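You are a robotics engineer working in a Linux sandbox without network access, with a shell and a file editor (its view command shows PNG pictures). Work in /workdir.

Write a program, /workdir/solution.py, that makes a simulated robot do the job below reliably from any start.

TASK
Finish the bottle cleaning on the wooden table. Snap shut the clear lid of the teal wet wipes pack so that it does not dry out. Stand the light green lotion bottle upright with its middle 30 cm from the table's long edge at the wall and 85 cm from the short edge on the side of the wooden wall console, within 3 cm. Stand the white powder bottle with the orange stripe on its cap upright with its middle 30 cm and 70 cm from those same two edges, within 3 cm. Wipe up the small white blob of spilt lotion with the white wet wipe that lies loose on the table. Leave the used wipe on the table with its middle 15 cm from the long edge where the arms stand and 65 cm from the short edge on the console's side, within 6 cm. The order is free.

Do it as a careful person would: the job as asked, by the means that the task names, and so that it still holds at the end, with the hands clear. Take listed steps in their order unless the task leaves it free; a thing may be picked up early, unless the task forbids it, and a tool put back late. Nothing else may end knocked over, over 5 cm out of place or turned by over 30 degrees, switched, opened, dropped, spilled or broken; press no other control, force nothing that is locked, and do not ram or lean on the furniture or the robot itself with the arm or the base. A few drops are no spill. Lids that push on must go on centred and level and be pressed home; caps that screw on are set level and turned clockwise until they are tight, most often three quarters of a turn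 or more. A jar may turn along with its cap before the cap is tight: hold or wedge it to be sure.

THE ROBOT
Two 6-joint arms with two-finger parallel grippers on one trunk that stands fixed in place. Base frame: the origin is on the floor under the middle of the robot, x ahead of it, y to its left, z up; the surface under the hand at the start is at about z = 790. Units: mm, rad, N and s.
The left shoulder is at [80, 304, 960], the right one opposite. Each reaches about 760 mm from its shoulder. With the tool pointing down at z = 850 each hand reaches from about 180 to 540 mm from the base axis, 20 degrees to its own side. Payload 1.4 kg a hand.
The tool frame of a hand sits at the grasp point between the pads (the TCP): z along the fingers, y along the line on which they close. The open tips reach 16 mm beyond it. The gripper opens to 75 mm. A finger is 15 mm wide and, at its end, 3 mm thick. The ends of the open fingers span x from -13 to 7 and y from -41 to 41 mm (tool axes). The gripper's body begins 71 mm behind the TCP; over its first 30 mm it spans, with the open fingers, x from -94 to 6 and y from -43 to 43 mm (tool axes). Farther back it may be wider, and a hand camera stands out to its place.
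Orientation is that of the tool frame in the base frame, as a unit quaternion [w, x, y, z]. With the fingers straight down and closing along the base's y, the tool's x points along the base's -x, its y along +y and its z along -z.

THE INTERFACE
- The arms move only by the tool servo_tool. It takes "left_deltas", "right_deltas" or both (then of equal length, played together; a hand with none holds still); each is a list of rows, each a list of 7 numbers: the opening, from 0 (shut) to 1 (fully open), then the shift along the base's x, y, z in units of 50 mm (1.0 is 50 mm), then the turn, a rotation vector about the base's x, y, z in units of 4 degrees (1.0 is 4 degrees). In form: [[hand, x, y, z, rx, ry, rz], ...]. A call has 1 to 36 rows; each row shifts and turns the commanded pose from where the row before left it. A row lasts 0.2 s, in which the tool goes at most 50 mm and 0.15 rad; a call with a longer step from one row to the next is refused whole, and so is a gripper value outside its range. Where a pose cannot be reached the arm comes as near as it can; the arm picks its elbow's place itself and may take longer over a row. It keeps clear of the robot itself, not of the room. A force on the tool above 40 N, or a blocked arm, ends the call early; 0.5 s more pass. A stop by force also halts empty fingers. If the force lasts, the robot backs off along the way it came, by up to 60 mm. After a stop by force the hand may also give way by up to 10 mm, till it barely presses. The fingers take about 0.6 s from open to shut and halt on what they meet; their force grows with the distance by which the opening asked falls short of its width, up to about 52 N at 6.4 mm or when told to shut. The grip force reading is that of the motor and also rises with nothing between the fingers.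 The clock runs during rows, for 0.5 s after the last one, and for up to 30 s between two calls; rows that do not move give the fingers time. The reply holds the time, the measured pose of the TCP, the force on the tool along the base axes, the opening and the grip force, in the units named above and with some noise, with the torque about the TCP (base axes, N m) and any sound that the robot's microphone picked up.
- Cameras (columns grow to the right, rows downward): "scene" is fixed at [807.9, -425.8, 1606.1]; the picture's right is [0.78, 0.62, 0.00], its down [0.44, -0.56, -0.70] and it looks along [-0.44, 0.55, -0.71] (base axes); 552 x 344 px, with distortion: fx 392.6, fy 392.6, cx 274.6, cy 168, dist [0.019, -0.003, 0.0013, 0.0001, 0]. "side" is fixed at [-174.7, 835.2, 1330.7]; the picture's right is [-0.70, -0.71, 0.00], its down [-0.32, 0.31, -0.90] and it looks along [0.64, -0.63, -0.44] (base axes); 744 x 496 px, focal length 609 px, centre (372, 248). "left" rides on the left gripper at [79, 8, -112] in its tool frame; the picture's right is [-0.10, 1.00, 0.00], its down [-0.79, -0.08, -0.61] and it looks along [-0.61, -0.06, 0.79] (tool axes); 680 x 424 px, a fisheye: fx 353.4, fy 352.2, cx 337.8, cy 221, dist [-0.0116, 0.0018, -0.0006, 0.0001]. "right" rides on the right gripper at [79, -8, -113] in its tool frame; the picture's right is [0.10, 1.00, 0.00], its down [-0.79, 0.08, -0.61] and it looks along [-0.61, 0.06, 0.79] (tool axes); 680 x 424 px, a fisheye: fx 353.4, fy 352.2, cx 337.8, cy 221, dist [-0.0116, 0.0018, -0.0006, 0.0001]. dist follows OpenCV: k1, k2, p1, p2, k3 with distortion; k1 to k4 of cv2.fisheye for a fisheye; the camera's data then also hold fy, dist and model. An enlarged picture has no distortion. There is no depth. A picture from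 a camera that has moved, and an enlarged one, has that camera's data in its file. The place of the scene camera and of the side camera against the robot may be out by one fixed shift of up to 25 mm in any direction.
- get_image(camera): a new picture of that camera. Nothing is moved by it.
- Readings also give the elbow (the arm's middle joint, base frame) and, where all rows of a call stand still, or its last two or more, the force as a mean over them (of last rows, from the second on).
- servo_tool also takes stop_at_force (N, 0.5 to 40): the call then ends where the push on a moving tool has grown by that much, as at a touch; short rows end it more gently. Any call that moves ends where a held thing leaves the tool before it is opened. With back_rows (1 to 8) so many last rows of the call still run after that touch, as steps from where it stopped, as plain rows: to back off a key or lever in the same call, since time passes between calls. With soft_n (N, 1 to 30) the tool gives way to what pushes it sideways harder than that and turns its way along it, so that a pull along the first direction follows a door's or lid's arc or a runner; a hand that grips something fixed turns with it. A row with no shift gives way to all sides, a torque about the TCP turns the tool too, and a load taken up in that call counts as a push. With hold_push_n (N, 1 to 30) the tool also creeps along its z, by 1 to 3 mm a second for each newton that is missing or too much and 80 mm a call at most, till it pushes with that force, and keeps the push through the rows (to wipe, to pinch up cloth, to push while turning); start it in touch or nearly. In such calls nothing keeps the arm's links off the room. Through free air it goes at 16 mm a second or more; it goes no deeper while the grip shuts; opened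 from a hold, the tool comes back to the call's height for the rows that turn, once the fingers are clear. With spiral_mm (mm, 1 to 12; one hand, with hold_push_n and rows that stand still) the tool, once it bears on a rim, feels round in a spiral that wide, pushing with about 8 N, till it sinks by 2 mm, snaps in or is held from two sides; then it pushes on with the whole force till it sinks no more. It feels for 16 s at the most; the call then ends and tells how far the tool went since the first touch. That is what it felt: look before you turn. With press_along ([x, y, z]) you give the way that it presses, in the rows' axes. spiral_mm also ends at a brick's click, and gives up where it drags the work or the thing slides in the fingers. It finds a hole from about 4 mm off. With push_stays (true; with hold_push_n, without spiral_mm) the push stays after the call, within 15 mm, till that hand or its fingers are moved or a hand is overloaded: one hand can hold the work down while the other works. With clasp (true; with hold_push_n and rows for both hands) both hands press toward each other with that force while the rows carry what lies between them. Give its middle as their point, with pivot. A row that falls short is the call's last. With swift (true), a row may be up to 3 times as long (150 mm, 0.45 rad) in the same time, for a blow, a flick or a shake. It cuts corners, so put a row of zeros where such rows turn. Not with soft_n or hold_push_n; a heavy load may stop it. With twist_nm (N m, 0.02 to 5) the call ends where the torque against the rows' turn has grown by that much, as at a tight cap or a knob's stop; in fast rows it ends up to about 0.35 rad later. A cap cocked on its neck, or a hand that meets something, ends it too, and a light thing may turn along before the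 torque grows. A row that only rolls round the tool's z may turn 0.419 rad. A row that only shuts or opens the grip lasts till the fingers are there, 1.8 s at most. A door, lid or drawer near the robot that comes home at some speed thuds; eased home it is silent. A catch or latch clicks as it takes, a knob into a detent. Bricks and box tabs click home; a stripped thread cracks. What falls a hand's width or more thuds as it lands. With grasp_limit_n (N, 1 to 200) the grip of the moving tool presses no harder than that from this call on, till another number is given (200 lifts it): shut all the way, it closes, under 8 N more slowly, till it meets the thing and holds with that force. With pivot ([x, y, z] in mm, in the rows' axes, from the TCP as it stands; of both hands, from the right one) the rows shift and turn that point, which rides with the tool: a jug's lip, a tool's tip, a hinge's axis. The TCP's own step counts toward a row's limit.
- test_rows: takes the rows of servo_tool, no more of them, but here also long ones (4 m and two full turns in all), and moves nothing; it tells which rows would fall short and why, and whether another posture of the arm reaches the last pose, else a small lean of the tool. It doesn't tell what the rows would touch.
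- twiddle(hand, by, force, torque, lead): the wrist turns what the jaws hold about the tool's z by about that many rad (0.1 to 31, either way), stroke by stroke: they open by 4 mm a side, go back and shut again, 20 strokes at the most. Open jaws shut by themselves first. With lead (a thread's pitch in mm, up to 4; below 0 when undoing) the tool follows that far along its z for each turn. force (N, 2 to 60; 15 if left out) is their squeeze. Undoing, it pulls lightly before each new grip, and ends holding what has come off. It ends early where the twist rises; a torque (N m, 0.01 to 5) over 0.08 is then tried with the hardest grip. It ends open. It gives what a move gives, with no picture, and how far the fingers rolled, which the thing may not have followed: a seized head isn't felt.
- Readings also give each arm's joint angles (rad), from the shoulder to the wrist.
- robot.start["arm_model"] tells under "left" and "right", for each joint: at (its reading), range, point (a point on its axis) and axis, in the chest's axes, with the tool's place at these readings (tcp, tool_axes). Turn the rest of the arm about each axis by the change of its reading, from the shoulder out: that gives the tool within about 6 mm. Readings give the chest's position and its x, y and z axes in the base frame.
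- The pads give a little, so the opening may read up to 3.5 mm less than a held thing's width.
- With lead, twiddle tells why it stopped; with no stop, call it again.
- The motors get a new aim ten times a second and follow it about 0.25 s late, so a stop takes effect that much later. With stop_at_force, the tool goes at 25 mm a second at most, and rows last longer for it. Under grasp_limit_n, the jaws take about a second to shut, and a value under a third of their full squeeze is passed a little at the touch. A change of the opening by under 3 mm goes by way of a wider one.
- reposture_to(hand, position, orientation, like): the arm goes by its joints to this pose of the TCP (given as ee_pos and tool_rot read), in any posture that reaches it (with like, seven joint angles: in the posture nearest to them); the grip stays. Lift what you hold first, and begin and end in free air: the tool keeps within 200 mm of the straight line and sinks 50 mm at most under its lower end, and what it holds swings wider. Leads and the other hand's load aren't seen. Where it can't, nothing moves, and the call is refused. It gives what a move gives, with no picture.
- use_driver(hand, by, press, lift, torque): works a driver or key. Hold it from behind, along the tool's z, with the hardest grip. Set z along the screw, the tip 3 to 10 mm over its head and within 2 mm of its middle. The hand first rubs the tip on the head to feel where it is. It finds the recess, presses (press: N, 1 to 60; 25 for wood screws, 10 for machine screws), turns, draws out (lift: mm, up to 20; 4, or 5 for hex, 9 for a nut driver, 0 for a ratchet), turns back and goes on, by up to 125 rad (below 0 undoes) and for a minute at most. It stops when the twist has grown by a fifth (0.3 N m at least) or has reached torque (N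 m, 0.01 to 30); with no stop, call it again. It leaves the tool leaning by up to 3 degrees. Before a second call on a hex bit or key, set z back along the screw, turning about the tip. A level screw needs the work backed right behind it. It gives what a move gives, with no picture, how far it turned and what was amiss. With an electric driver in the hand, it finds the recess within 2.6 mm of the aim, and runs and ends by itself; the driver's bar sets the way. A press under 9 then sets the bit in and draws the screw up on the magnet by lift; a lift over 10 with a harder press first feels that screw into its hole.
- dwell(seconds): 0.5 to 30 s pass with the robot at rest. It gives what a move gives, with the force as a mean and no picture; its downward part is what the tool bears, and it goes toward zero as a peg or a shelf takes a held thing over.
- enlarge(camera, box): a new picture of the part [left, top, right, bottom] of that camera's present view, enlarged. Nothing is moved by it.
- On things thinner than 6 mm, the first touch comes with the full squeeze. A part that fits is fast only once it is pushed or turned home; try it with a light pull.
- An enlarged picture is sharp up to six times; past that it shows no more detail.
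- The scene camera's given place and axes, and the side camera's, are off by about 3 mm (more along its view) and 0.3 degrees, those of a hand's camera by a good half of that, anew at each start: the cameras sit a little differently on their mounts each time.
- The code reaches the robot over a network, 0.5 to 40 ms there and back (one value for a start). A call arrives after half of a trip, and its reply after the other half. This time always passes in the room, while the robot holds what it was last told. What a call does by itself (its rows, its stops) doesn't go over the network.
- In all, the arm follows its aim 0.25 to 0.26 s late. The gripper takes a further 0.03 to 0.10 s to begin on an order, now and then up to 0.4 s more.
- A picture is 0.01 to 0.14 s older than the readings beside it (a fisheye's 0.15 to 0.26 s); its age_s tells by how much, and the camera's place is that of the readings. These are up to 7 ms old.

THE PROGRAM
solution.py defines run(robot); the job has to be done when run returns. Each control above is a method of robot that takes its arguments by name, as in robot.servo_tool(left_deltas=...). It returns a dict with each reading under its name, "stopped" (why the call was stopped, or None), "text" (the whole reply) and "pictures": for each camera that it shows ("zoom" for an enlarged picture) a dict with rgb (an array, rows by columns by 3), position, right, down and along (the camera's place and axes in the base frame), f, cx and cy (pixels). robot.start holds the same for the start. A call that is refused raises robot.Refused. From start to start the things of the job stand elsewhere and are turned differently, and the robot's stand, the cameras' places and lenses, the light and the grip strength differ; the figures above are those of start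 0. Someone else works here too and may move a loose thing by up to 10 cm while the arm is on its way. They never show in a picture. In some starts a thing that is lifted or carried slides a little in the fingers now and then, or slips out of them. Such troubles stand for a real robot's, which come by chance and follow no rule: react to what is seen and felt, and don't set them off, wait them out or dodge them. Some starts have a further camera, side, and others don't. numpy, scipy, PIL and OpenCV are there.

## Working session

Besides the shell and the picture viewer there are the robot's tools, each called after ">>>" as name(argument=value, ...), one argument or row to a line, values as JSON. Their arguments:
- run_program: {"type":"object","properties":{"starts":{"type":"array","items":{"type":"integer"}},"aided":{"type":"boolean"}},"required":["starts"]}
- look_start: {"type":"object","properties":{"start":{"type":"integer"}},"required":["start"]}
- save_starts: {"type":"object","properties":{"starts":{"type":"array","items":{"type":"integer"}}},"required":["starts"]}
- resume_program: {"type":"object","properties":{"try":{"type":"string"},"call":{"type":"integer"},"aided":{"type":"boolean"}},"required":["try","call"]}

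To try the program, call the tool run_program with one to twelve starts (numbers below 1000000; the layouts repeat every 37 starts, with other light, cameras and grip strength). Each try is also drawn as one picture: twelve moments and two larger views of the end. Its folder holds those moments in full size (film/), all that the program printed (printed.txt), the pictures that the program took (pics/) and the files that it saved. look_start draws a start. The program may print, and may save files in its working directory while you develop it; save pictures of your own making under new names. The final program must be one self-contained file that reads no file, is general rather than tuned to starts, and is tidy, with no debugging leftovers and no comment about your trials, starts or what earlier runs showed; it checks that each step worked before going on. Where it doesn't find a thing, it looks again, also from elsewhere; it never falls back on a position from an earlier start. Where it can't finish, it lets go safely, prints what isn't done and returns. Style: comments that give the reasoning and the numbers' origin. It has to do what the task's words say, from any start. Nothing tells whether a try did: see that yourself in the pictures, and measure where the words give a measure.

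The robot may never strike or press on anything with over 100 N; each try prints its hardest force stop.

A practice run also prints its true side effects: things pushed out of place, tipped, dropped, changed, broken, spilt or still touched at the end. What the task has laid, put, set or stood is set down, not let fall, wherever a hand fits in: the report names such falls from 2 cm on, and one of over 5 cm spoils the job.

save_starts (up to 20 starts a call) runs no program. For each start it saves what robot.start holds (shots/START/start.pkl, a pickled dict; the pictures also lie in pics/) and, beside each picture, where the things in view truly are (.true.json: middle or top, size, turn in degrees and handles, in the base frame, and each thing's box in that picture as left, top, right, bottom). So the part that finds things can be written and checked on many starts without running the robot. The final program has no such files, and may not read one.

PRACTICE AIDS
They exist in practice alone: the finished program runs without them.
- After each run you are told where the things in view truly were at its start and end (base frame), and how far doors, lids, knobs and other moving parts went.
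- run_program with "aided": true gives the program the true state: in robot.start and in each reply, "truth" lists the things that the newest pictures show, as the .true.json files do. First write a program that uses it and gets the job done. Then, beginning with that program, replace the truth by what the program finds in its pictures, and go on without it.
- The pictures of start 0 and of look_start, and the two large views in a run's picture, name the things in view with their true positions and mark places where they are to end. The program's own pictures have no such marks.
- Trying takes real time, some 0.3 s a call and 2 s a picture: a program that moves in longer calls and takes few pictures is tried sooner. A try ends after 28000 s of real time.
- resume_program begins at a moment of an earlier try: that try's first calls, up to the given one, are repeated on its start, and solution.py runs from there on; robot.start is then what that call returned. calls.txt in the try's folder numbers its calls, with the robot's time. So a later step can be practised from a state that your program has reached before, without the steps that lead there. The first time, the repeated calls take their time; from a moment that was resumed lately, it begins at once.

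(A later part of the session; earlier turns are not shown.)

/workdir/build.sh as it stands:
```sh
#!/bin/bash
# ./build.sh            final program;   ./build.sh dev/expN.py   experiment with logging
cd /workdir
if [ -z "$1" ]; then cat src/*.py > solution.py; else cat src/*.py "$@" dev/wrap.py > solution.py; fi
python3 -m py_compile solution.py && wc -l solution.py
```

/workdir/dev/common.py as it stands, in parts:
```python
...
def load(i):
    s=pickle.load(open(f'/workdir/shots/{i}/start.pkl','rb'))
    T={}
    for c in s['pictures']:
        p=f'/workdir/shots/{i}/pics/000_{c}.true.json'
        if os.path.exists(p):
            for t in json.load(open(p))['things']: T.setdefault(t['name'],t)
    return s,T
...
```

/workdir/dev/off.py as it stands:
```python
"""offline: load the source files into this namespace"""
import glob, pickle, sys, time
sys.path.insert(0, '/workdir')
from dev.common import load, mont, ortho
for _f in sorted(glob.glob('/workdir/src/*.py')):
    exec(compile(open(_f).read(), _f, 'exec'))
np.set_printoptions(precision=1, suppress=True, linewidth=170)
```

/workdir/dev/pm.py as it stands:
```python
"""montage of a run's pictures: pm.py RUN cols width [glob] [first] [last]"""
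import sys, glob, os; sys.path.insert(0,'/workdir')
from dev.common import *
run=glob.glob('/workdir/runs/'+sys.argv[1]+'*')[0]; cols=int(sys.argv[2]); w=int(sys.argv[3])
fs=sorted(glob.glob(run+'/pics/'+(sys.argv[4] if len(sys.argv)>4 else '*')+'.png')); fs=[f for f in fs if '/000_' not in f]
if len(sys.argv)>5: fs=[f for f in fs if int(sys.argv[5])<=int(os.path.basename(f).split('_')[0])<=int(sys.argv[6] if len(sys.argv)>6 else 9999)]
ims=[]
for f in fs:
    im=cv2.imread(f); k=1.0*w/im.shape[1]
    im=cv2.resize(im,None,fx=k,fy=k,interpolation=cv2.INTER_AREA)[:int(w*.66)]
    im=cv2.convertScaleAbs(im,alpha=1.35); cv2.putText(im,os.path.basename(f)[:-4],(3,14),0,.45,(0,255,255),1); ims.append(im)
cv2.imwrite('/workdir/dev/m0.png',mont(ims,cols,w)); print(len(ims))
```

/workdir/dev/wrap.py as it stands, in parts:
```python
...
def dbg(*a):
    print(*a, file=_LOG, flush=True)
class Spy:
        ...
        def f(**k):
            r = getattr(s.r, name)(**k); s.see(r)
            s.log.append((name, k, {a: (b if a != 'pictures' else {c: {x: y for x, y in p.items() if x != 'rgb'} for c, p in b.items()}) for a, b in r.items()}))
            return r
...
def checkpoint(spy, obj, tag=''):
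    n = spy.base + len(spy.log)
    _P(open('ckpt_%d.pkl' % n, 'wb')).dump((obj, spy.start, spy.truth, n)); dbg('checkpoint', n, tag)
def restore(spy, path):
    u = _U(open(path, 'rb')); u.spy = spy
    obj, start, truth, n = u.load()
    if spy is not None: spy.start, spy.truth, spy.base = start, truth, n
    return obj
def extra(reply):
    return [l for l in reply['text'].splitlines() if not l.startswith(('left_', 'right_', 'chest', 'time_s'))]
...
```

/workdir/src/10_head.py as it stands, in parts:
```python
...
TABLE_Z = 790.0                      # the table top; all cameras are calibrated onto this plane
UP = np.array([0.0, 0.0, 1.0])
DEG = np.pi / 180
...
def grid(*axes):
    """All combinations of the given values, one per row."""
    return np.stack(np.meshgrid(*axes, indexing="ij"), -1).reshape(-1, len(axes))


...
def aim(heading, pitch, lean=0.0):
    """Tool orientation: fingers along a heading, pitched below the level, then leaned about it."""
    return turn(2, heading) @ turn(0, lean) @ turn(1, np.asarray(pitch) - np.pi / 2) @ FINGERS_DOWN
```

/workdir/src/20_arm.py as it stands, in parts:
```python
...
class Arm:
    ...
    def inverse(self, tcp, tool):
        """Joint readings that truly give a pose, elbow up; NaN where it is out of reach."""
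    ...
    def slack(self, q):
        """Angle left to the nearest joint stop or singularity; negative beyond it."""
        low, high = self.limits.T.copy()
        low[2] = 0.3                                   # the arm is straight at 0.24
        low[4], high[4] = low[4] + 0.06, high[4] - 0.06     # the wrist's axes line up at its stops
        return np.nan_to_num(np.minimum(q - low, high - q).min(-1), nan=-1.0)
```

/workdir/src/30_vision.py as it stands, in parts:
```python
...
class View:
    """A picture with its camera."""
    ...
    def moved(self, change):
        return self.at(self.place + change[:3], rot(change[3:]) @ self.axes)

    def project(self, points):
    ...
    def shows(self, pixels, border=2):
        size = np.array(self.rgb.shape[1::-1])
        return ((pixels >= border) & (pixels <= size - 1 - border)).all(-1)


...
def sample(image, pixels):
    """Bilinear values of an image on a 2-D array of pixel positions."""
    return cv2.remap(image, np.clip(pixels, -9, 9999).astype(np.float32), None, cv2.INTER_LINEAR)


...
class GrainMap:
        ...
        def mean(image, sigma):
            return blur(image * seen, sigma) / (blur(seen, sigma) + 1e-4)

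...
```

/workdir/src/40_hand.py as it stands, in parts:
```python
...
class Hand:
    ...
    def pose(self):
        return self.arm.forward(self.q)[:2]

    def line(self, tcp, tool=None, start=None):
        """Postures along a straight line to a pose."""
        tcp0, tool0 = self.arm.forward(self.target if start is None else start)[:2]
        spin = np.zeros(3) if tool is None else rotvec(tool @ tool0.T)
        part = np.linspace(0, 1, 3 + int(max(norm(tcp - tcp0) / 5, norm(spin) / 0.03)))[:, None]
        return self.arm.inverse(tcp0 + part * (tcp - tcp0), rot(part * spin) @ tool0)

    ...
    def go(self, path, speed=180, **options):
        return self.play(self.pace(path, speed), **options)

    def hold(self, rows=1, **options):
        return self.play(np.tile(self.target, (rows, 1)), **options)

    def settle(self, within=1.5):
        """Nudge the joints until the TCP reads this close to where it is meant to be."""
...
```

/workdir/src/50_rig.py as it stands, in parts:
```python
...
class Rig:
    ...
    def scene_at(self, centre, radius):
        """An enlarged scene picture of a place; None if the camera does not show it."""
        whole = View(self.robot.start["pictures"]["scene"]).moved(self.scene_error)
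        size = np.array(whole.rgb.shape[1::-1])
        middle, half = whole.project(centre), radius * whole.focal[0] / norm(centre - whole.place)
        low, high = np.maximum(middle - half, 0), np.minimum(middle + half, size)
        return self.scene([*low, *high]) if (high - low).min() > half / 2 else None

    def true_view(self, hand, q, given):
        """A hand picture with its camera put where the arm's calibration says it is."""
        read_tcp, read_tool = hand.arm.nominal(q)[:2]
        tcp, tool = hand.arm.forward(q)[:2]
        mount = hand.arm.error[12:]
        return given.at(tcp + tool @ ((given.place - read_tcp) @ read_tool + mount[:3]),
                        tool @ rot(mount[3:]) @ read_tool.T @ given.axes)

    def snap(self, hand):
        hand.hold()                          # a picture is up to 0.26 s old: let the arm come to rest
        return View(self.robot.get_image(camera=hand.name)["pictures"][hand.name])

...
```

View /workdir/dev/m0.png

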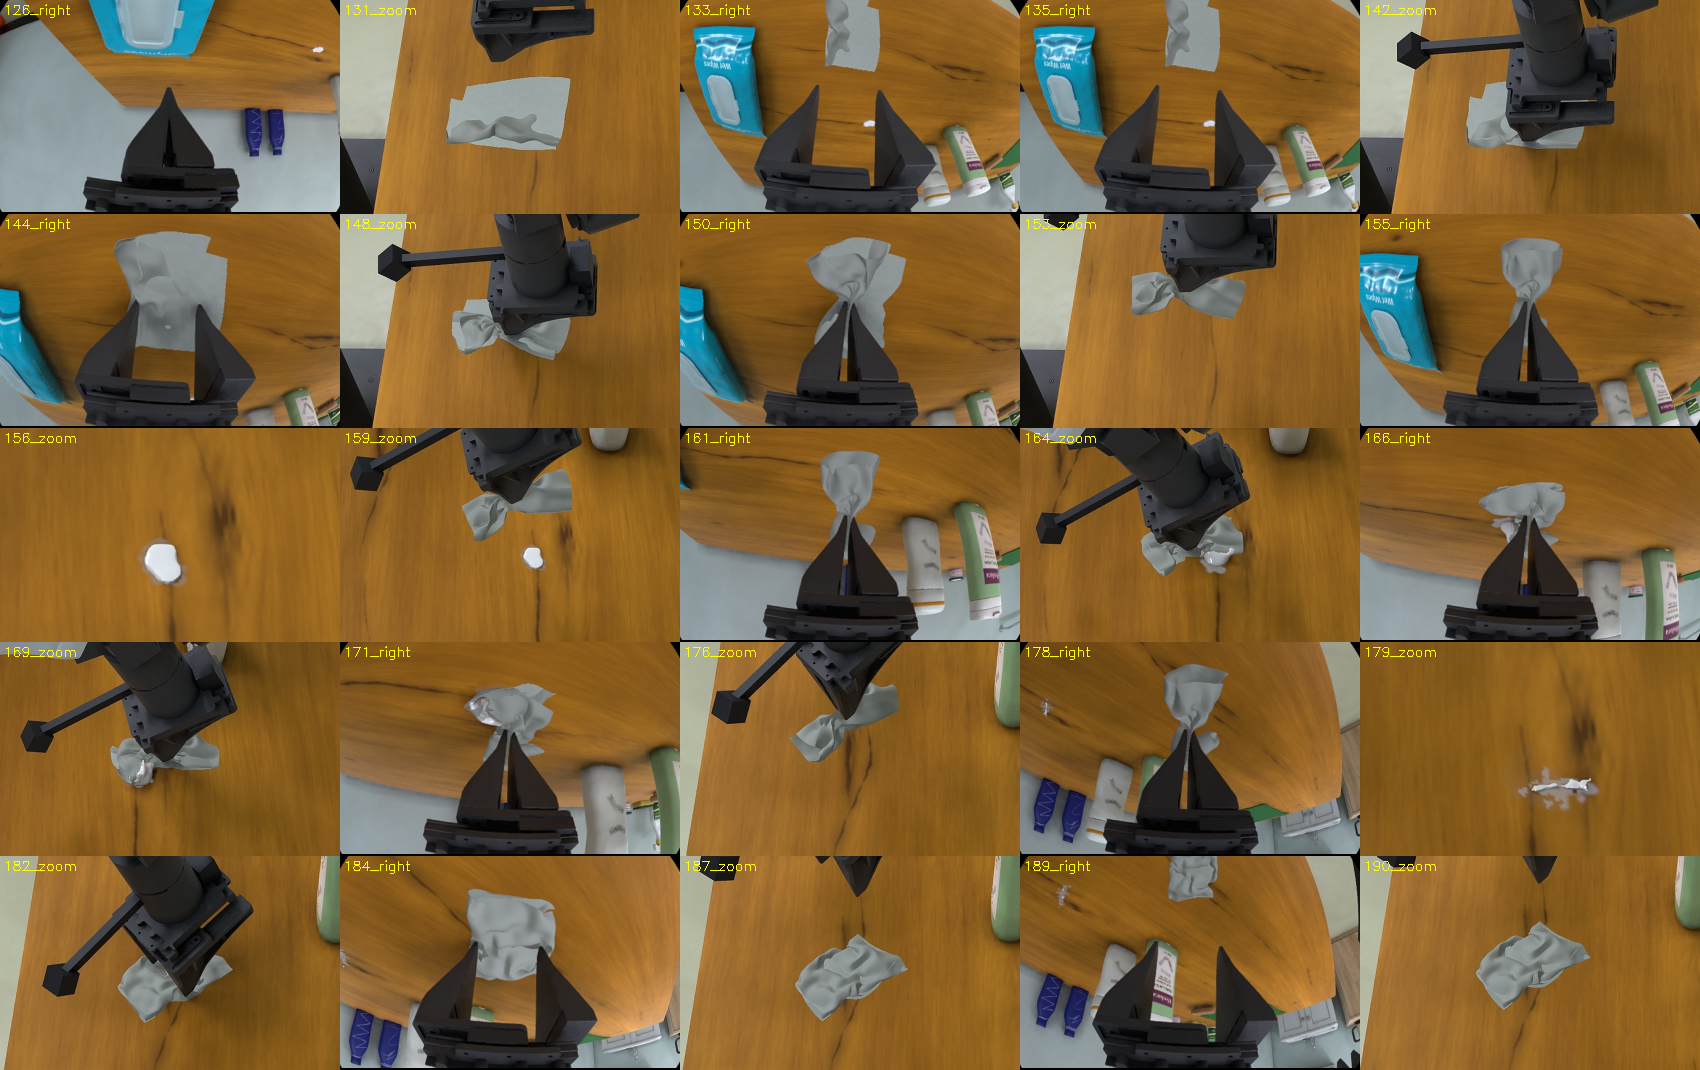

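```bash
cd /workdir && cat > dev/exp4.py <<'EOF'
def experiment(robot):
    rig = restore(robot, '/workdir/runs/011_start1/ckpt_132.pkl')
    hand = rig.hands['right']; T = robot.truth
    cx, cy, _ = T['wooden table']['top']
    blob = np.array([cx - 82, cy - 235, TABLE_Z]); goal = np.array([cx - 250, cy - 100, TABLE_Z])
    def tip():
        tcp, tool = hand.pose(); return tcp + tool @ [-2, 0, 16]
    def rep(tag):
        t = T['wet wipe']
        dbg(tag, 'tip', tip() - blob, 'F', hand.force, 'w', hand.width, extra(rig.reading)[1:])
    def at(p, pitch=60, heading=10):
        R = aim(heading * DEG, pitch * DEG); return p - R @ [-2, 0, 16], R
    d = np.array([np.sin(-10 * DEG), np.cos(10 * DEG), 0]); e = np.array([d[1], -d[0], 0])
    for k, off in enumerate((0, 0, 10, -10, 0, 0)):
        s = -1 if k % 2 == 0 else 1
        a, b = blob + s * 70 * d + off * e, blob - s * 70 * d + off * e
        hand.go(hand.line(*at(a + UP * 50)), speed=120)
        hand.go(hand.line(*at(a + UP * 3)), speed=50); hand.hold(3, effort=-UP * 4); rep('pressed')
        hand.go(hand.line(*at(b + UP * 3)), speed=50); rep('stroke'); rig.snap(hand)
        hand.hold(2, effort=np.zeros(3))
        hand.go(hand.line(*at(b + UP * 50)), speed=60)
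        hand.go(hand.line(*at(blob + [-150, 0, 80])), speed=150)
        rig.scene_at(blob, 90)
    hand.go(hand.line(*at(goal + [0, 0, 90], 70, 40)), speed=120)
    hand.go(hand.line(*at(goal + [0, 0, 6], 70, 40)), speed=60); hand.hold(5, opening=0.7); rep('open')
    hand.go(hand.line(*at(goal + [0, 0, 150], 70, 40)), speed=80); rep('off'); rig.scene_at(goal, 110)
EOF
./build.sh dev/survey0.py dev/exp4.py
```

```text
665 solution.py
```

>>> resume_program(
  try="runs/011_start1",
  call=132,
  aided=true,
)

```text
start 1: the program ran to its end; ended at 249 s after 65 calls; force stops 0; side effects: none; picture: runs/012_start1/film.png
truly, at the start (base frame, mm): wipes lid middle [489.0, -471.0, 845.0], turned to 163.2 degrees (shut 0.0, open 172.0); lotion bottle middle [577.0, 136.0, 877.0], turned -90.0 degrees; wooden table top [650.0, 150.0, 790.0], turned -90.0 degrees; powder bottle middle [660.0, 77.0, 863.0], turned -90.0 degrees; wet wipe middle [374.0, -166.0, 794.0], its own corners [[313.0, -141.0, 793.0], [433.0, -154.0, 790.0], [438.0, -114.0, 790.0], [328.0, -125.0, 790.0]], 49% lying open; flip lid middle [577.0, 136.0, 969.0], turned to -0.0 degrees (shut 0.0, open 150.0); wet wipes pack middle [497.0, -408.0, 812.0], turned -7.0 degrees; bottle cap middle [660.0, 77.0, 940.0], turned -90.0 degrees
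truly, at the end (base frame, mm): wipes lid middle [497.0, -407.0, 837.0], turned to -0.0 degrees (shut 0.0, open 172.0); lotion bottle middle [577.0, 136.0, 877.0], turned -90.0 degrees; wooden table top [650.0, 150.0, 790.0], turned -90.0 degrees; powder bottle middle [660.0, 77.0, 863.0], turned -90.0 degrees; wet wipe middle [413.0, 43.0, 797.0], its own corners [[374.0, 33.0, 790.0], [436.0, 74.0, 791.0], [399.0, 87.0, 790.0], [371.0, 50.0, 790.0]], 27% lying open; flip lid middle [577.0, 136.0, 969.0], turned to -0.0 degrees (shut 0.0, open 150.0); bottle cap middle [660.0, 77.0, 940.0], turned -90.0 degrees
truly, parts that move: wipes lid turns from 0 (shut) to 172 (open) degrees: 163.2 at the start, -0 to 163.2 on the way, -0 at the end; flip lid turns from 0 (shut) to 150 (open) degrees: -0 at the start, -0 to -0 on the way, -0 at the end
```

```bash
cd /workdir && cat runs/012_start1/dev.txt | cut -c1-200; python3 dev/pm.py 012 4 420
```

```text
pressed tip [ 12.4 -67.7   3.7] F [0.2 0.3 7. ] w 2.8 []
stroke tip [-5.5 55.2  4.9] F [-5.4 -4.8  4.8] w 2.8 []
pressed tip [-11.8  71.9   4.8] F [4.1 2.3 7.8] w 2.8 []
stroke tip [ 15.2 -54.5   5.1] F [7.5 4.7 3.1] w 2.8 []
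pressed tip [ 21.3 -66.1   4.3] F [-4.5 -1.5  6.5] w 2.8 []
stroke tip [ 5.9 53.7  4.6] F [-4.  -6.2  5.5] w 2.8 []
pressed tip [-21.2  67.6   5.3] F [-0.6 -0.1  6.6] w 2.8 []
stroke tip [  5.3 -54.5   4.8] F [1.6 3.9 4.8] w 2.8 []
pressed tip [ 14.1 -67.    4.7] F [-3.1 -1.3  7.5] w 2.8 []
stroke tip [-3.9 55.5  4.7] F [-5.8 -6.9  5. ] w 2.8 []
pressed tip [-10.   70.8   4.7] F [4.3 2.4 7.5] w 2.8 []
stroke tip [ 16.  -52.4   4.7] F [3.  3.3 4.6] w 2.8 []
open tip [-167.6  137.8    5.1] F [-0.8 -0.8  2.3] w 52.7 []
off tip [-166.9  134.9  147.5] F [-5.9 -5.4 -2.5] w 52.7 []
14
```

View /workdir/dev/m0.png

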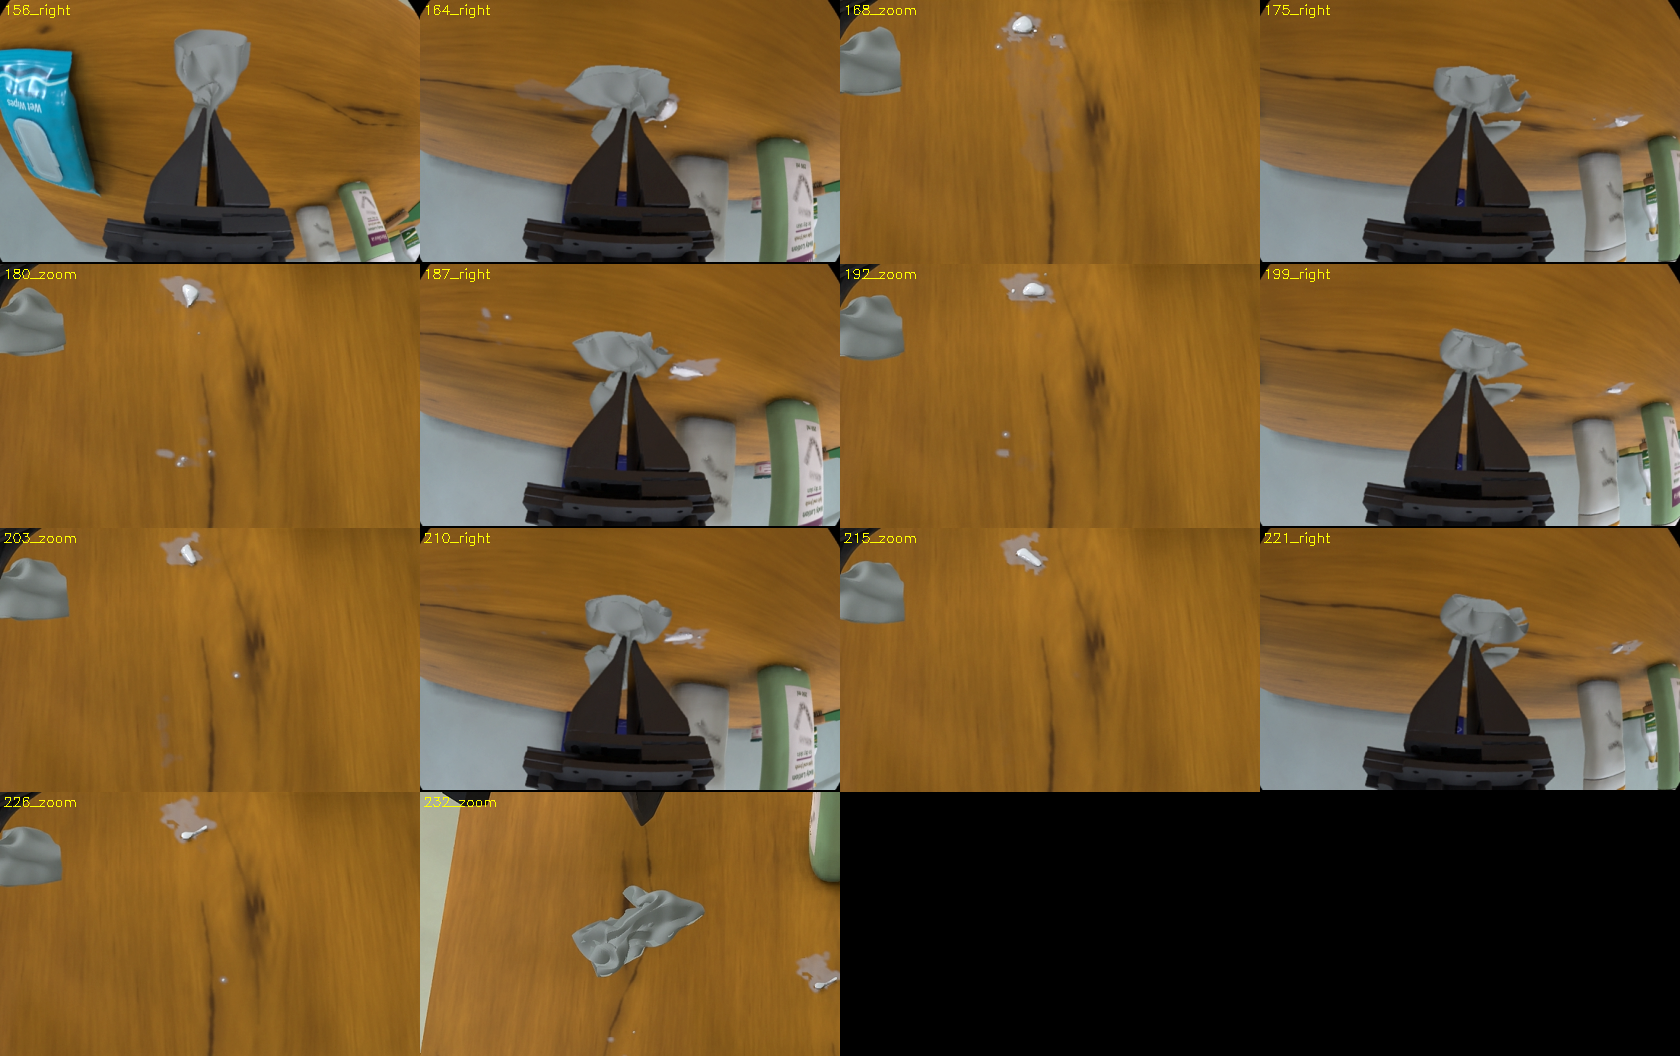

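```bash
cd /workdir && cat > dev/exp4.py <<'EOF'
def residue(view, centre):
    xs = np.arange(-110, 110, 0.5); cells = (grid(xs, xs, [0]) + centre).reshape(len(xs), len(xs), 3)
    px = view.project(cells); rgb = sample(view.rgb, px).astype(float)
    blue = rgb[..., 2] / np.median(rgb[..., 0]); alpha = (blue - np.median(blue)) * view.shows(px) * (cells[..., 0] > centre[0] - 70)
    white = alpha > 0.5
    return 'white %.0f film %.0f' % (white.sum() / 4, (alpha > 0.12).sum() / 4), (cells[white].mean(0) if white.any() else cells[alpha > 0.12].mean(0) if (alpha > 0.12).any() else centre)
def experiment(robot):
    rig = restore(robot, '/workdir/runs/011_start1/ckpt_132.pkl')
    hand = rig.hands['right']; T = robot.truth
    cx, cy, _ = T['wooden table']['top']
    blob0 = blob = np.array([cx - 82, cy - 235, TABLE_Z]); goal = np.array([cx - 250, cy - 100, TABLE_Z])
    def at(p, pitch=60, heading=10):
        R = aim(heading * DEG, pitch * DEG); return p - R @ [-2, 0, 16], R
    d = np.array([np.sin(-10 * DEG), np.cos(10 * DEG), 0]); e = np.array([d[1], -d[0], 0])
    def trace(pts, speed):
        pts = np.array(pts); hand.go(hand.arm.inverse(*at(pts)), speed=speed)
    for k in range(ROUNDS + 1):
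        txt, blob = residue(rig.scene_at(blob0, 110), blob0); dbg(k, txt, blob - blob0, rig.reading['time_s'])
        if k == ROUNDS: break
        wipe_round(hand, k, blob, d, e, at, trace)
        hand.go(hand.line(*at(blob0 + [-170, 0, 80])), speed=150)
    hand.go(hand.line(*at(goal + [0, 0, 90], 70, 40)), speed=120)
    hand.go(hand.line(*at(goal + [0, 0, 6], 70, 40)), speed=60); hand.hold(5, opening=0.7)
    hand.go(hand.line(*at(goal + [0, 0, 150], 70, 40)), speed=80)
EOF
cat > dev/exp4b.py <<'EOF'
ROUNDS = 4
def wipe_round(hand, k, blob, d, e, at, trace):
    # limp cloth dragged over it, tips hovering
    c = blob + e * (0, 25, -25, 0)[k]
    hand.go(hand.line(*at(c - 60 * d + UP * 50)), speed=120)
    hand.go(hand.line(*at(c - 60 * d + UP * 11)), speed=50); hand.settle()
    trace([c + s * d + UP * 11 for s in (-30, 0, 35, 0, -35, 0, 35, 0, -35, 0, 35)], 50)
    hand.go(hand.line(*at(c + 35 * d + UP * 60)), speed=60)
EOF
./build.sh dev/survey0.py dev/exp4.py dev/exp4b.py
```

```text
671 solution.py
```

>>> resume_program(
  try="runs/011_start1",
  call=132,
  aided=true,
)

```text
start 1: the program ran to its end; ended at 235 s after 39 calls; force stops 0; side effects: wipe is still touched; picture: runs/013_start1/film.png
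truly, at the start (base frame, mm): wipes lid middle [489.0, -471.0, 845.0], turned to 163.2 degrees (shut 0.0, open 172.0); lotion bottle middle [577.0, 136.0, 877.0], turned -90.0 degrees; wooden table top [650.0, 150.0, 790.0], turned -90.0 degrees; powder bottle middle [660.0, 77.0, 863.0], turned -90.0 degrees; wet wipe middle [374.0, -166.0, 794.0], its own corners [[313.0, -141.0, 793.0], [433.0, -154.0, 790.0], [438.0, -114.0, 790.0], [328.0, -125.0, 790.0]], 49% lying open; flip lid middle [577.0, 136.0, 969.0], turned to -0.0 degrees (shut 0.0, open 150.0); wet wipes pack middle [497.0, -408.0, 812.0], turned -7.0 degrees; bottle cap middle [660.0, 77.0, 940.0], turned -90.0 degrees
truly, at the end (base frame, mm): wipes lid middle [497.0, -407.0, 837.0], turned to -0.0 degrees (shut 0.0, open 172.0); lotion bottle middle [577.0, 136.0, 877.0], turned -90.0 degrees; wooden table top [650.0, 150.0, 790.0], turned -90.0 degrees; powder bottle middle [660.0, 77.0, 863.0], turned -90.0 degrees; wet wipe middle [551.0, 42.0, 800.0], its own corners [[511.0, 31.0, 793.0], [581.0, 61.0, 794.0], [584.0, 43.0, 790.0], [525.0, 35.0, 790.0]], 18% lying open; bottle cap middle [660.0, 77.0, 940.0], turned -90.0 degrees; flip lid middle [577.0, 136.0, 969.0], turned to -0.0 degrees (shut 0.0, open 150.0)
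truly, parts that move: wipes lid turns from 0 (shut) to 172 (open) degrees: 163.2 at the start, -0 to 163.2 on the way, -0 at the end; flip lid turns from 0 (shut) to 150 (open) degrees: -0 at the start, -0 to -0 on the way, -0 at the end
  r = _umath_linalg.det(a, signature=signature)
 in pace
    spin = norm(rotvec(tool[1:] @ tool[:-1].transpose(0, 2, 1)))
                ~~~~~~^^^^^^^^^^^^^^^^^^^^^^^^^^^^^^^^^^^^^^^^^
  File "solution.py", line 25, in rotvec
    return Rotation.from_matrix(matrix).as_rotvec()
           ~~~~~~~~~~~~~~~~~~~~^^^^^^^^
  File "scipy/spatial/transform/_rotation.pyx", line 1159, in scipy.spatial.transform._rotation.Rotation.from_matrix
    u, s, vh = gufunc(a, signature=signature)
               ~~~~~~^^^^^^^^^^^^^^^^^^^^^^^^
    raise LinAlgError("SVD did not converge")
numpy.linalg.LinAlgError: SVD did not converge
```

```bash
cd /workdir && cat runs/013_start1/dev.txt | cut -c1-200; python3 dev/pm.py 013 5 340 '*zoom'; cp dev/m0.png dev/m1.png
cat > dev/exp4b.py <<'EOF'
ROUNDS = 4
def wipe_round(hand, k, blob, d, e, at, trace):
    # come down on it while circling, rub in small circles with a light push
    c = blob
    ring = lambda a, r: r * (np.cos(a) * d + np.sin(a) * e)
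    hand.go(hand.line(*at(c + ring(0, 15) + UP * 45)), speed=120)
    trace([c + ring(a, 15) + UP * np.interp(a, [0, 2 * np.pi], [45, 4]) for a in np.arange(0, 2 * np.pi, 0.3)], 50)
    hand.go(hand.arm.inverse(*at(np.array([c + ring(a, 18) + UP * 4 for a in np.arange(0, 8 * np.pi, 0.3)]))), speed=50, effort=-UP * 4)
    hand.go(hand.line(*at(c + UP * 60)), speed=60, effort=np.zeros(3))
EOF
./build.sh dev/survey0.py dev/exp4.py dev/exp4b.py
```

```text
0 white 413 film 635 [ -6.5 -15.    0. ] 138.3
1 white 398 film 1151 [-7.4 35.8  0. ] 156.7
2 white 397 film 804 [-14.   78.1   0. ] 183.4
3 white 33 film 488 [-16.1 105.1   0. ] 207.6
Traceback (most recent call last):
  File "solution.py", line 667, in run
    experiment(spy)
    ~~~~~~~~~~^^^^^
  File "solution.py", line 613, in experiment
    wipe_round(hand, k, blob, d, e, at, trace)
    ~~~~~~~~~~^^^^^^^^^^^^^^^^^^^^^^^^^^^^^^^^
  File "solution.py", line 625, in wipe_round
    hand.go(hand.line(*at(c + 35 * d + UP * 60)), speed=60)
    ~~~~~~~^^^^^^^^^^^^^^^^^^^^^^^^^^^^^^^^^^^^^^^^^^^^^^^^
  File "solution.py", line 435, in go
    return self.play(self.pace(path, speed), **options)
                     ~~~~~~~~~^^^^^^^^^^^^^
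  File "solution.py", line 388, in pace
    spin = norm(rotvec(tool[1:] @ tool[:-1].transpose(0, 2, 1)))
                ~~~~~~^^^^^^^^^^^^^^^^^^^^^^^^^^^^^^^^^^^^^^^^^
  File "solution.py", line 25, in rotvec
    return Rotation.from_matrix(matrix).as_rotvec()
           ~~~~~~~~~~~~~~~~~~~~^^^^^^^^
  File "scipy/spatial/transform/_rotation.pyx", line 1159, in scipy.spatial.transform._rotation.Rotation.from_matrix
numpy.linalg.LinAlgError: SVD did not converge

4
672 solution.py
```

>>> resume_program(
  try="runs/011_start1",
  call=132,
  aided=true,
)

```text
start 1: the program ran to its end; ended at 262 s after 36 calls; force stops 0; side effects: none; picture: runs/014_start1/film.png
truly, at the start (base frame, mm): wipes lid middle [489.0, -471.0, 845.0], turned to 163.2 degrees (shut 0.0, open 172.0); lotion bottle middle [577.0, 136.0, 877.0], turned -90.0 degrees; wooden table top [650.0, 150.0, 790.0], turned -90.0 degrees; powder bottle middle [660.0, 77.0, 863.0], turned -90.0 degrees; wet wipe middle [374.0, -166.0, 794.0], its own corners [[313.0, -141.0, 793.0], [433.0, -154.0, 790.0], [438.0, -114.0, 790.0], [328.0, -125.0, 790.0]], 49% lying open; flip lid middle [577.0, 136.0, 969.0], turned to -0.0 degrees (shut 0.0, open 150.0); wet wipes pack middle [497.0, -408.0, 812.0], turned -7.0 degrees; bottle cap middle [660.0, 77.0, 940.0], turned -90.0 degrees
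truly, at the end (base frame, mm): wipes lid middle [497.0, -407.0, 837.0], turned to -0.0 degrees (shut 0.0, open 172.0); lotion bottle middle [577.0, 136.0, 877.0], turned -90.0 degrees; wooden table top [650.0, 150.0, 790.0], turned -90.0 degrees; powder bottle middle [660.0, 77.0, 863.0], turned -90.0 degrees; wet wipe middle [408.0, 49.0, 796.0], its own corners [[382.0, 44.0, 797.0], [423.0, 90.0, 790.0], [416.0, 99.0, 790.0], [360.0, 50.0, 790.0]], 31% lying open; flip lid middle [577.0, 136.0, 969.0], turned to -0.0 degrees (shut 0.0, open 150.0); bottle cap middle [660.0, 77.0, 940.0], turned -90.0 degrees
truly, parts that move: wipes lid turns from 0 (shut) to 172 (open) degrees: 163.2 at the start, -0 to 163.2 on the way, -0 at the end; flip lid turns from 0 (shut) to 150 (open) degrees: -0 at the start, -0 to -0 on the way, -0 at the end
```

```bash
cd /workdir && cat runs/014_start1/dev.txt | cut -c1-200; python3 dev/pm.py 014 5 340 '*zoom'; python3 -c "
import cv2,numpy as np
cv2.imwrite('dev/m0.png',np.vstack([cv2.imread('dev/m1.png'),cv2.imread('dev/m0.png')]))"
```

```text
0 white 413 film 635 [ -6.5 -15.    0. ] 138.3
1 white 402 film 573 [-10.  -51.7   0. ] 167.2
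2 white 22 film 52 [-16.1 -83.9   0. ] 194.3
3 white 0 film 0 [0. 0. 0.] 219.8
4 white 0 film 0 [0. 0. 0.] 250.9
5
```

View /workdir/dev/m0.png

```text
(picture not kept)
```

```bash
cd /workdir
cat > dev/exp4b.py <<'EOF'
ROUNDS = 3
def wipe_round(hand, k, blob, d, e, at, trace):
    # a wing comes down on it, then lengthwise to and fro
    s = -1 if k % 2 == 0 else 1
    c = blob + s * 28 * e
    hand.go(hand.line(*at(c + UP * 45)), speed=120)
    hand.go(hand.line(*at(c + UP * 4)), speed=50, effort=-UP * 4)
    trace([blob + s * u * e + UP * 4 for u in (10, -10, -32, 0, 32, 0, -32, 0, 32, 0, -32, 0, 32)], 40)
    hand.go(hand.line(*at(c + UP * 60)), speed=60, effort=np.zeros(3))
EOF
sed -i 's/def at(p, pitch=60/def at(p, pitch=55/' dev/exp4.py; ./build.sh dev/survey0.py dev/exp4.py dev/exp4b.py
```

```text
672 solution.py
```

>>> resume_program(
  try="runs/011_start1",
  call=132,
  aided=true,
)

```text
start 1: the program ran to its end; ended at 252 s after 31 calls; force stops 0; side effects: none; picture: runs/015_start1/film.png
truly, at the start (base frame, mm): wipes lid middle [489.0, -471.0, 845.0], turned to 163.2 degrees (shut 0.0, open 172.0); lotion bottle middle [577.0, 136.0, 877.0], turned -90.0 degrees; wooden table top [650.0, 150.0, 790.0], turned -90.0 degrees; powder bottle middle [660.0, 77.0, 863.0], turned -90.0 degrees; wet wipe middle [374.0, -166.0, 794.0], its own corners [[313.0, -141.0, 793.0], [433.0, -154.0, 790.0], [438.0, -114.0, 790.0], [328.0, -125.0, 790.0]], 49% lying open; flip lid middle [577.0, 136.0, 969.0], turned to -0.0 degrees (shut 0.0, open 150.0); wet wipes pack middle [497.0, -408.0, 812.0], turned -7.0 degrees; bottle cap middle [660.0, 77.0, 940.0], turned -90.0 degrees
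truly, at the end (base frame, mm): wipes lid middle [497.0, -407.0, 837.0], turned to -0.0 degrees (shut 0.0, open 172.0); lotion bottle middle [577.0, 136.0, 877.0], turned -90.0 degrees; wooden table top [650.0, 150.0, 790.0], turned -90.0 degrees; powder bottle middle [660.0, 77.0, 863.0], turned -90.0 degrees; wet wipe middle [406.0, 50.0, 797.0], its own corners [[368.0, 29.0, 791.0], [437.0, 81.0, 790.0], [391.0, 93.0, 790.0], [361.0, 61.0, 790.0]], 27% lying open; flip lid middle [577.0, 136.0, 969.0], turned to -0.0 degrees (shut 0.0, open 150.0); bottle cap middle [660.0, 77.0, 940.0], turned -90.0 degrees
truly, parts that move: wipes lid turns from 0 (shut) to 172 (open) degrees: 163.2 at the start, -0 to 163.2 on the way, -0 at the end; flip lid turns from 0 (shut) to 150 (open) degrees: -0 at the start, -0 to -0 on the way, -0 at the end
```

```bash
cd /workdir && cat runs/015_start1/dev.txt | cut -c1-200; python3 dev/pm.py 015 4 420 '*zoom'
```

```text
0 white 413 film 635 [ -6.5 -15.    0. ] 138.3
1 white 221 film 534 [ 13.7 -13.9   0. ] 169.9
2 white 4 film 7 [ 22.1 -35.2   0. ] 206.1
3 white 0 film 0 [0. 0. 0.] 240.9
4
```

View /workdir/dev/m0.png

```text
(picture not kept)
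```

```bash
cd /workdir
cat >> dev/off.py <<'EOF'
class Spy: pass
class _U(pickle.Unpickler):
    def persistent_load(s, n): return None if n == 'SPY' else globals()[n]
def restore(path):
    return _U(open(path, 'rb')).load()     # obj, start, truth, n
EOF
cat > dev/b2.py <<'EOF'
exec(open('/workdir/dev/off.py').read())
rig,start,T,n=restore('runs/009_start1/ckpt_59.pkl')
views=[rig.true_view(h,q,g) for h,q,g,*_ in rig.sightings]
import json
def loadpic(f):
    p=json.load(open(f[:-4]+'.json')); p['rgb']=cv2.imread(f)[...,::-1].copy(); return View(p)
tiles=[loadpic(f).moved(rig.scene_error) for f in sorted(glob.glob('runs/009_start1/pics/*zoom.png'))]
ims=[]
for name,ks in (('lotion bottle',((3,0),(2,0),(10,1),(11,1),(12,1))),('powder bottle',((3,0),(9,0),(10,1),(11,1),(12,1)))):
  c=np.array(T[name]['centre']); c[2]=790
  for k,v in enumerate(views):
    d=c-v.place; print(name,k,d, v.project(c+UP*100))
EOF
python3 dev/b2.py
```

```text
lotion bottle 0 [ 370.3 -165.9 -353.5] [225.5 289.6]
lotion bottle 1 [ 220.6 -297.1 -317.5] [364.4 167.4]
lotion bottle 2 [ 258.8  104.3 -317.7] [288.9 111. ]
lotion bottle 3 [ 400.8  -51.3 -386. ] [535.1 102.1]
lotion bottle 4 [ 227.2   32.  -308.2] [682.1 -36.6]
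lotion bottle 5 [ 460.5  101.3 -315.8] [317.1 250.7]
lotion bottle 6 [ 374.8  446.4 -349.9] [585.3 291.3]
lotion bottle 7 [ 210.3  577.  -321.8] [394.4 245.2]
lotion bottle 8 [  94.4  392.4 -289.3] [636.  129.4]
lotion bottle 9 [ 271.   165.8 -314. ] [635.8  80.5]
lotion bottle 10 [ 399.3  324.4 -386.3] [292.3 147.3]
lotion bottle 11 [ 223.9  233.6 -312.3] [177.4 127.2]
lotion bottle 12 [ 470.7  172.8 -314.8] [509.4 232.2]
powder bottle 0 [ 453.3 -224.9 -353.5] [205.2 318.4]
powder bottle 1 [ 303.6 -356.1 -317.5] [385.1 201.7]
powder bottle 2 [ 341.8   45.3 -317.7] [214.  144.3]
powder bottle 3 [ 483.8 -110.3 -386. ] [519.  143.5]
powder bottle 4 [ 310.2  -27.  -308.2] [685.1  57.6]
powder bottle 5 [ 543.5   42.3 -315.8] [272.8 271. ]
powder bottle 6 [ 457.8  387.4 -349.9] [534.2 316.8]
powder bottle 7 [ 293.3  518.  -321.8] [339.5 240.5]
powder bottle 8 [ 177.4  333.4 -289.3] [555.9 132.7]
powder bottle 9 [ 354.   106.8 -314. ] [571.3 126.1]
powder bottle 10 [ 482.3  265.4 -386.3] [235.4 146.7]
powder bottle 11 [ 306.9  174.6 -312.3] [ 93.6 105.1]
powder bottle 12 [ 553.7  113.8 -314.8] [462.6 252.8]
```

```bash
cd /workdir && cat > dev/exp5.py <<'EOF'
def experiment(robot):
    rig = restore(robot, '/workdir/runs/009_start1/ckpt_59.pkl')
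    hand = rig.hands['left']; T = robot.truth; views = []
    def at(p, heading, pitch): return np.array(p, float), aim(heading * DEG, pitch * DEG)
    hand.go([hand.arm.inverse(*at([430, 150, 1040], -10, 45))])
    for p, h in (([470, 140, 900], 0), ([510, 140, 910], 0), ([450, 60, 900], -10), ([560, 30, 890], -5), ([590, 35, 900], 0), ([450, 30, 900], -10), ([450, 250, 900], -30), ([560, 250, 910], -65), ([580, 240, 910], -80)):
        path = hand.line(*at(p, h, 35))
        if hand.arm.slack(path).min() < 0: dbg('skip', p); continue
        hand.go(path); hand.settle(); given = rig.snap(hand); views.append(rig.true_view(hand, hand.q, given))
    for n in ('lotion bottle', 'powder bottle'):
        views.append(rig.scene_at(np.array(T[n]['centre']), 110))
    checkpoint(robot, views)
EOF
./build.sh dev/survey0.py dev/exp5.py
```

```text
651 solution.py
```

>>> resume_program(
  try="runs/009_start1",
  call=59,
  aided=true,
)

```text
start 1: the program ran to its end; ended at 109 s after 38 calls; force stops 0; side effects: none; picture: runs/016_start1/film.png
truly, at the start (base frame, mm): wipes lid middle [489.0, -471.0, 845.0], turned to 163.2 degrees (shut 0.0, open 172.0); lotion bottle middle [577.0, 136.0, 877.0], turned -90.0 degrees; wooden table top [650.0, 150.0, 790.0], turned -90.0 degrees; powder bottle middle [660.0, 77.0, 863.0], turned -90.0 degrees; wet wipe middle [374.0, -166.0, 794.0], its own corners [[313.0, -141.0, 793.0], [433.0, -154.0, 790.0], [438.0, -114.0, 790.0], [328.0, -125.0, 790.0]], 49% lying open; flip lid middle [577.0, 136.0, 969.0], turned to -0.0 degrees (shut 0.0, open 150.0); wet wipes pack middle [497.0, -408.0, 812.0], turned -7.0 degrees; bottle cap middle [660.0, 77.0, 940.0], turned -90.0 degrees
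truly, at the end (base frame, mm): wipes lid middle [489.0, -471.0, 845.0], turned to 163.2 degrees (shut 0.0, open 172.0); lotion bottle middle [577.0, 136.0, 877.0], turned -90.0 degrees; wooden table top [650.0, 150.0, 790.0], turned -90.0 degrees; powder bottle middle [660.0, 77.0, 863.0], turned -90.0 degrees; wet wipe middle [374.0, -166.0, 794.0], its own corners [[313.0, -141.0, 793.0], [433.0, -154.0, 790.0], [438.0, -114.0, 790.0], [328.0, -125.0, 790.0]], 49% lying open; flip lid middle [577.0, 136.0, 969.0], turned to -0.0 degrees (shut 0.0, open 150.0); bottle cap middle [660.0, 77.0, 940.0], turned -90.0 degrees; nail brush middle [750.0, 470.0, 807.0], turned -20.0 degrees; wet wipes pack middle [497.0, -408.0, 812.0], turned -7.0 degrees
truly, parts that move: wipes lid turns from 0 (shut) to 172 (open) degrees: 163.2 at the start, 163.2 to 163.2 on the way, 163.2 at the end; flip lid turns from 0 (shut) to 150 (open) degrees: -0 at the start, -0 to -0 on the way, -0 at the end
```

```bash
cd /workdir && cat runs/016_start1/dev.txt | cut -c1-200; python3 dev/pm.py 016 4 440
```

```text
checkpoint 97 
11
```

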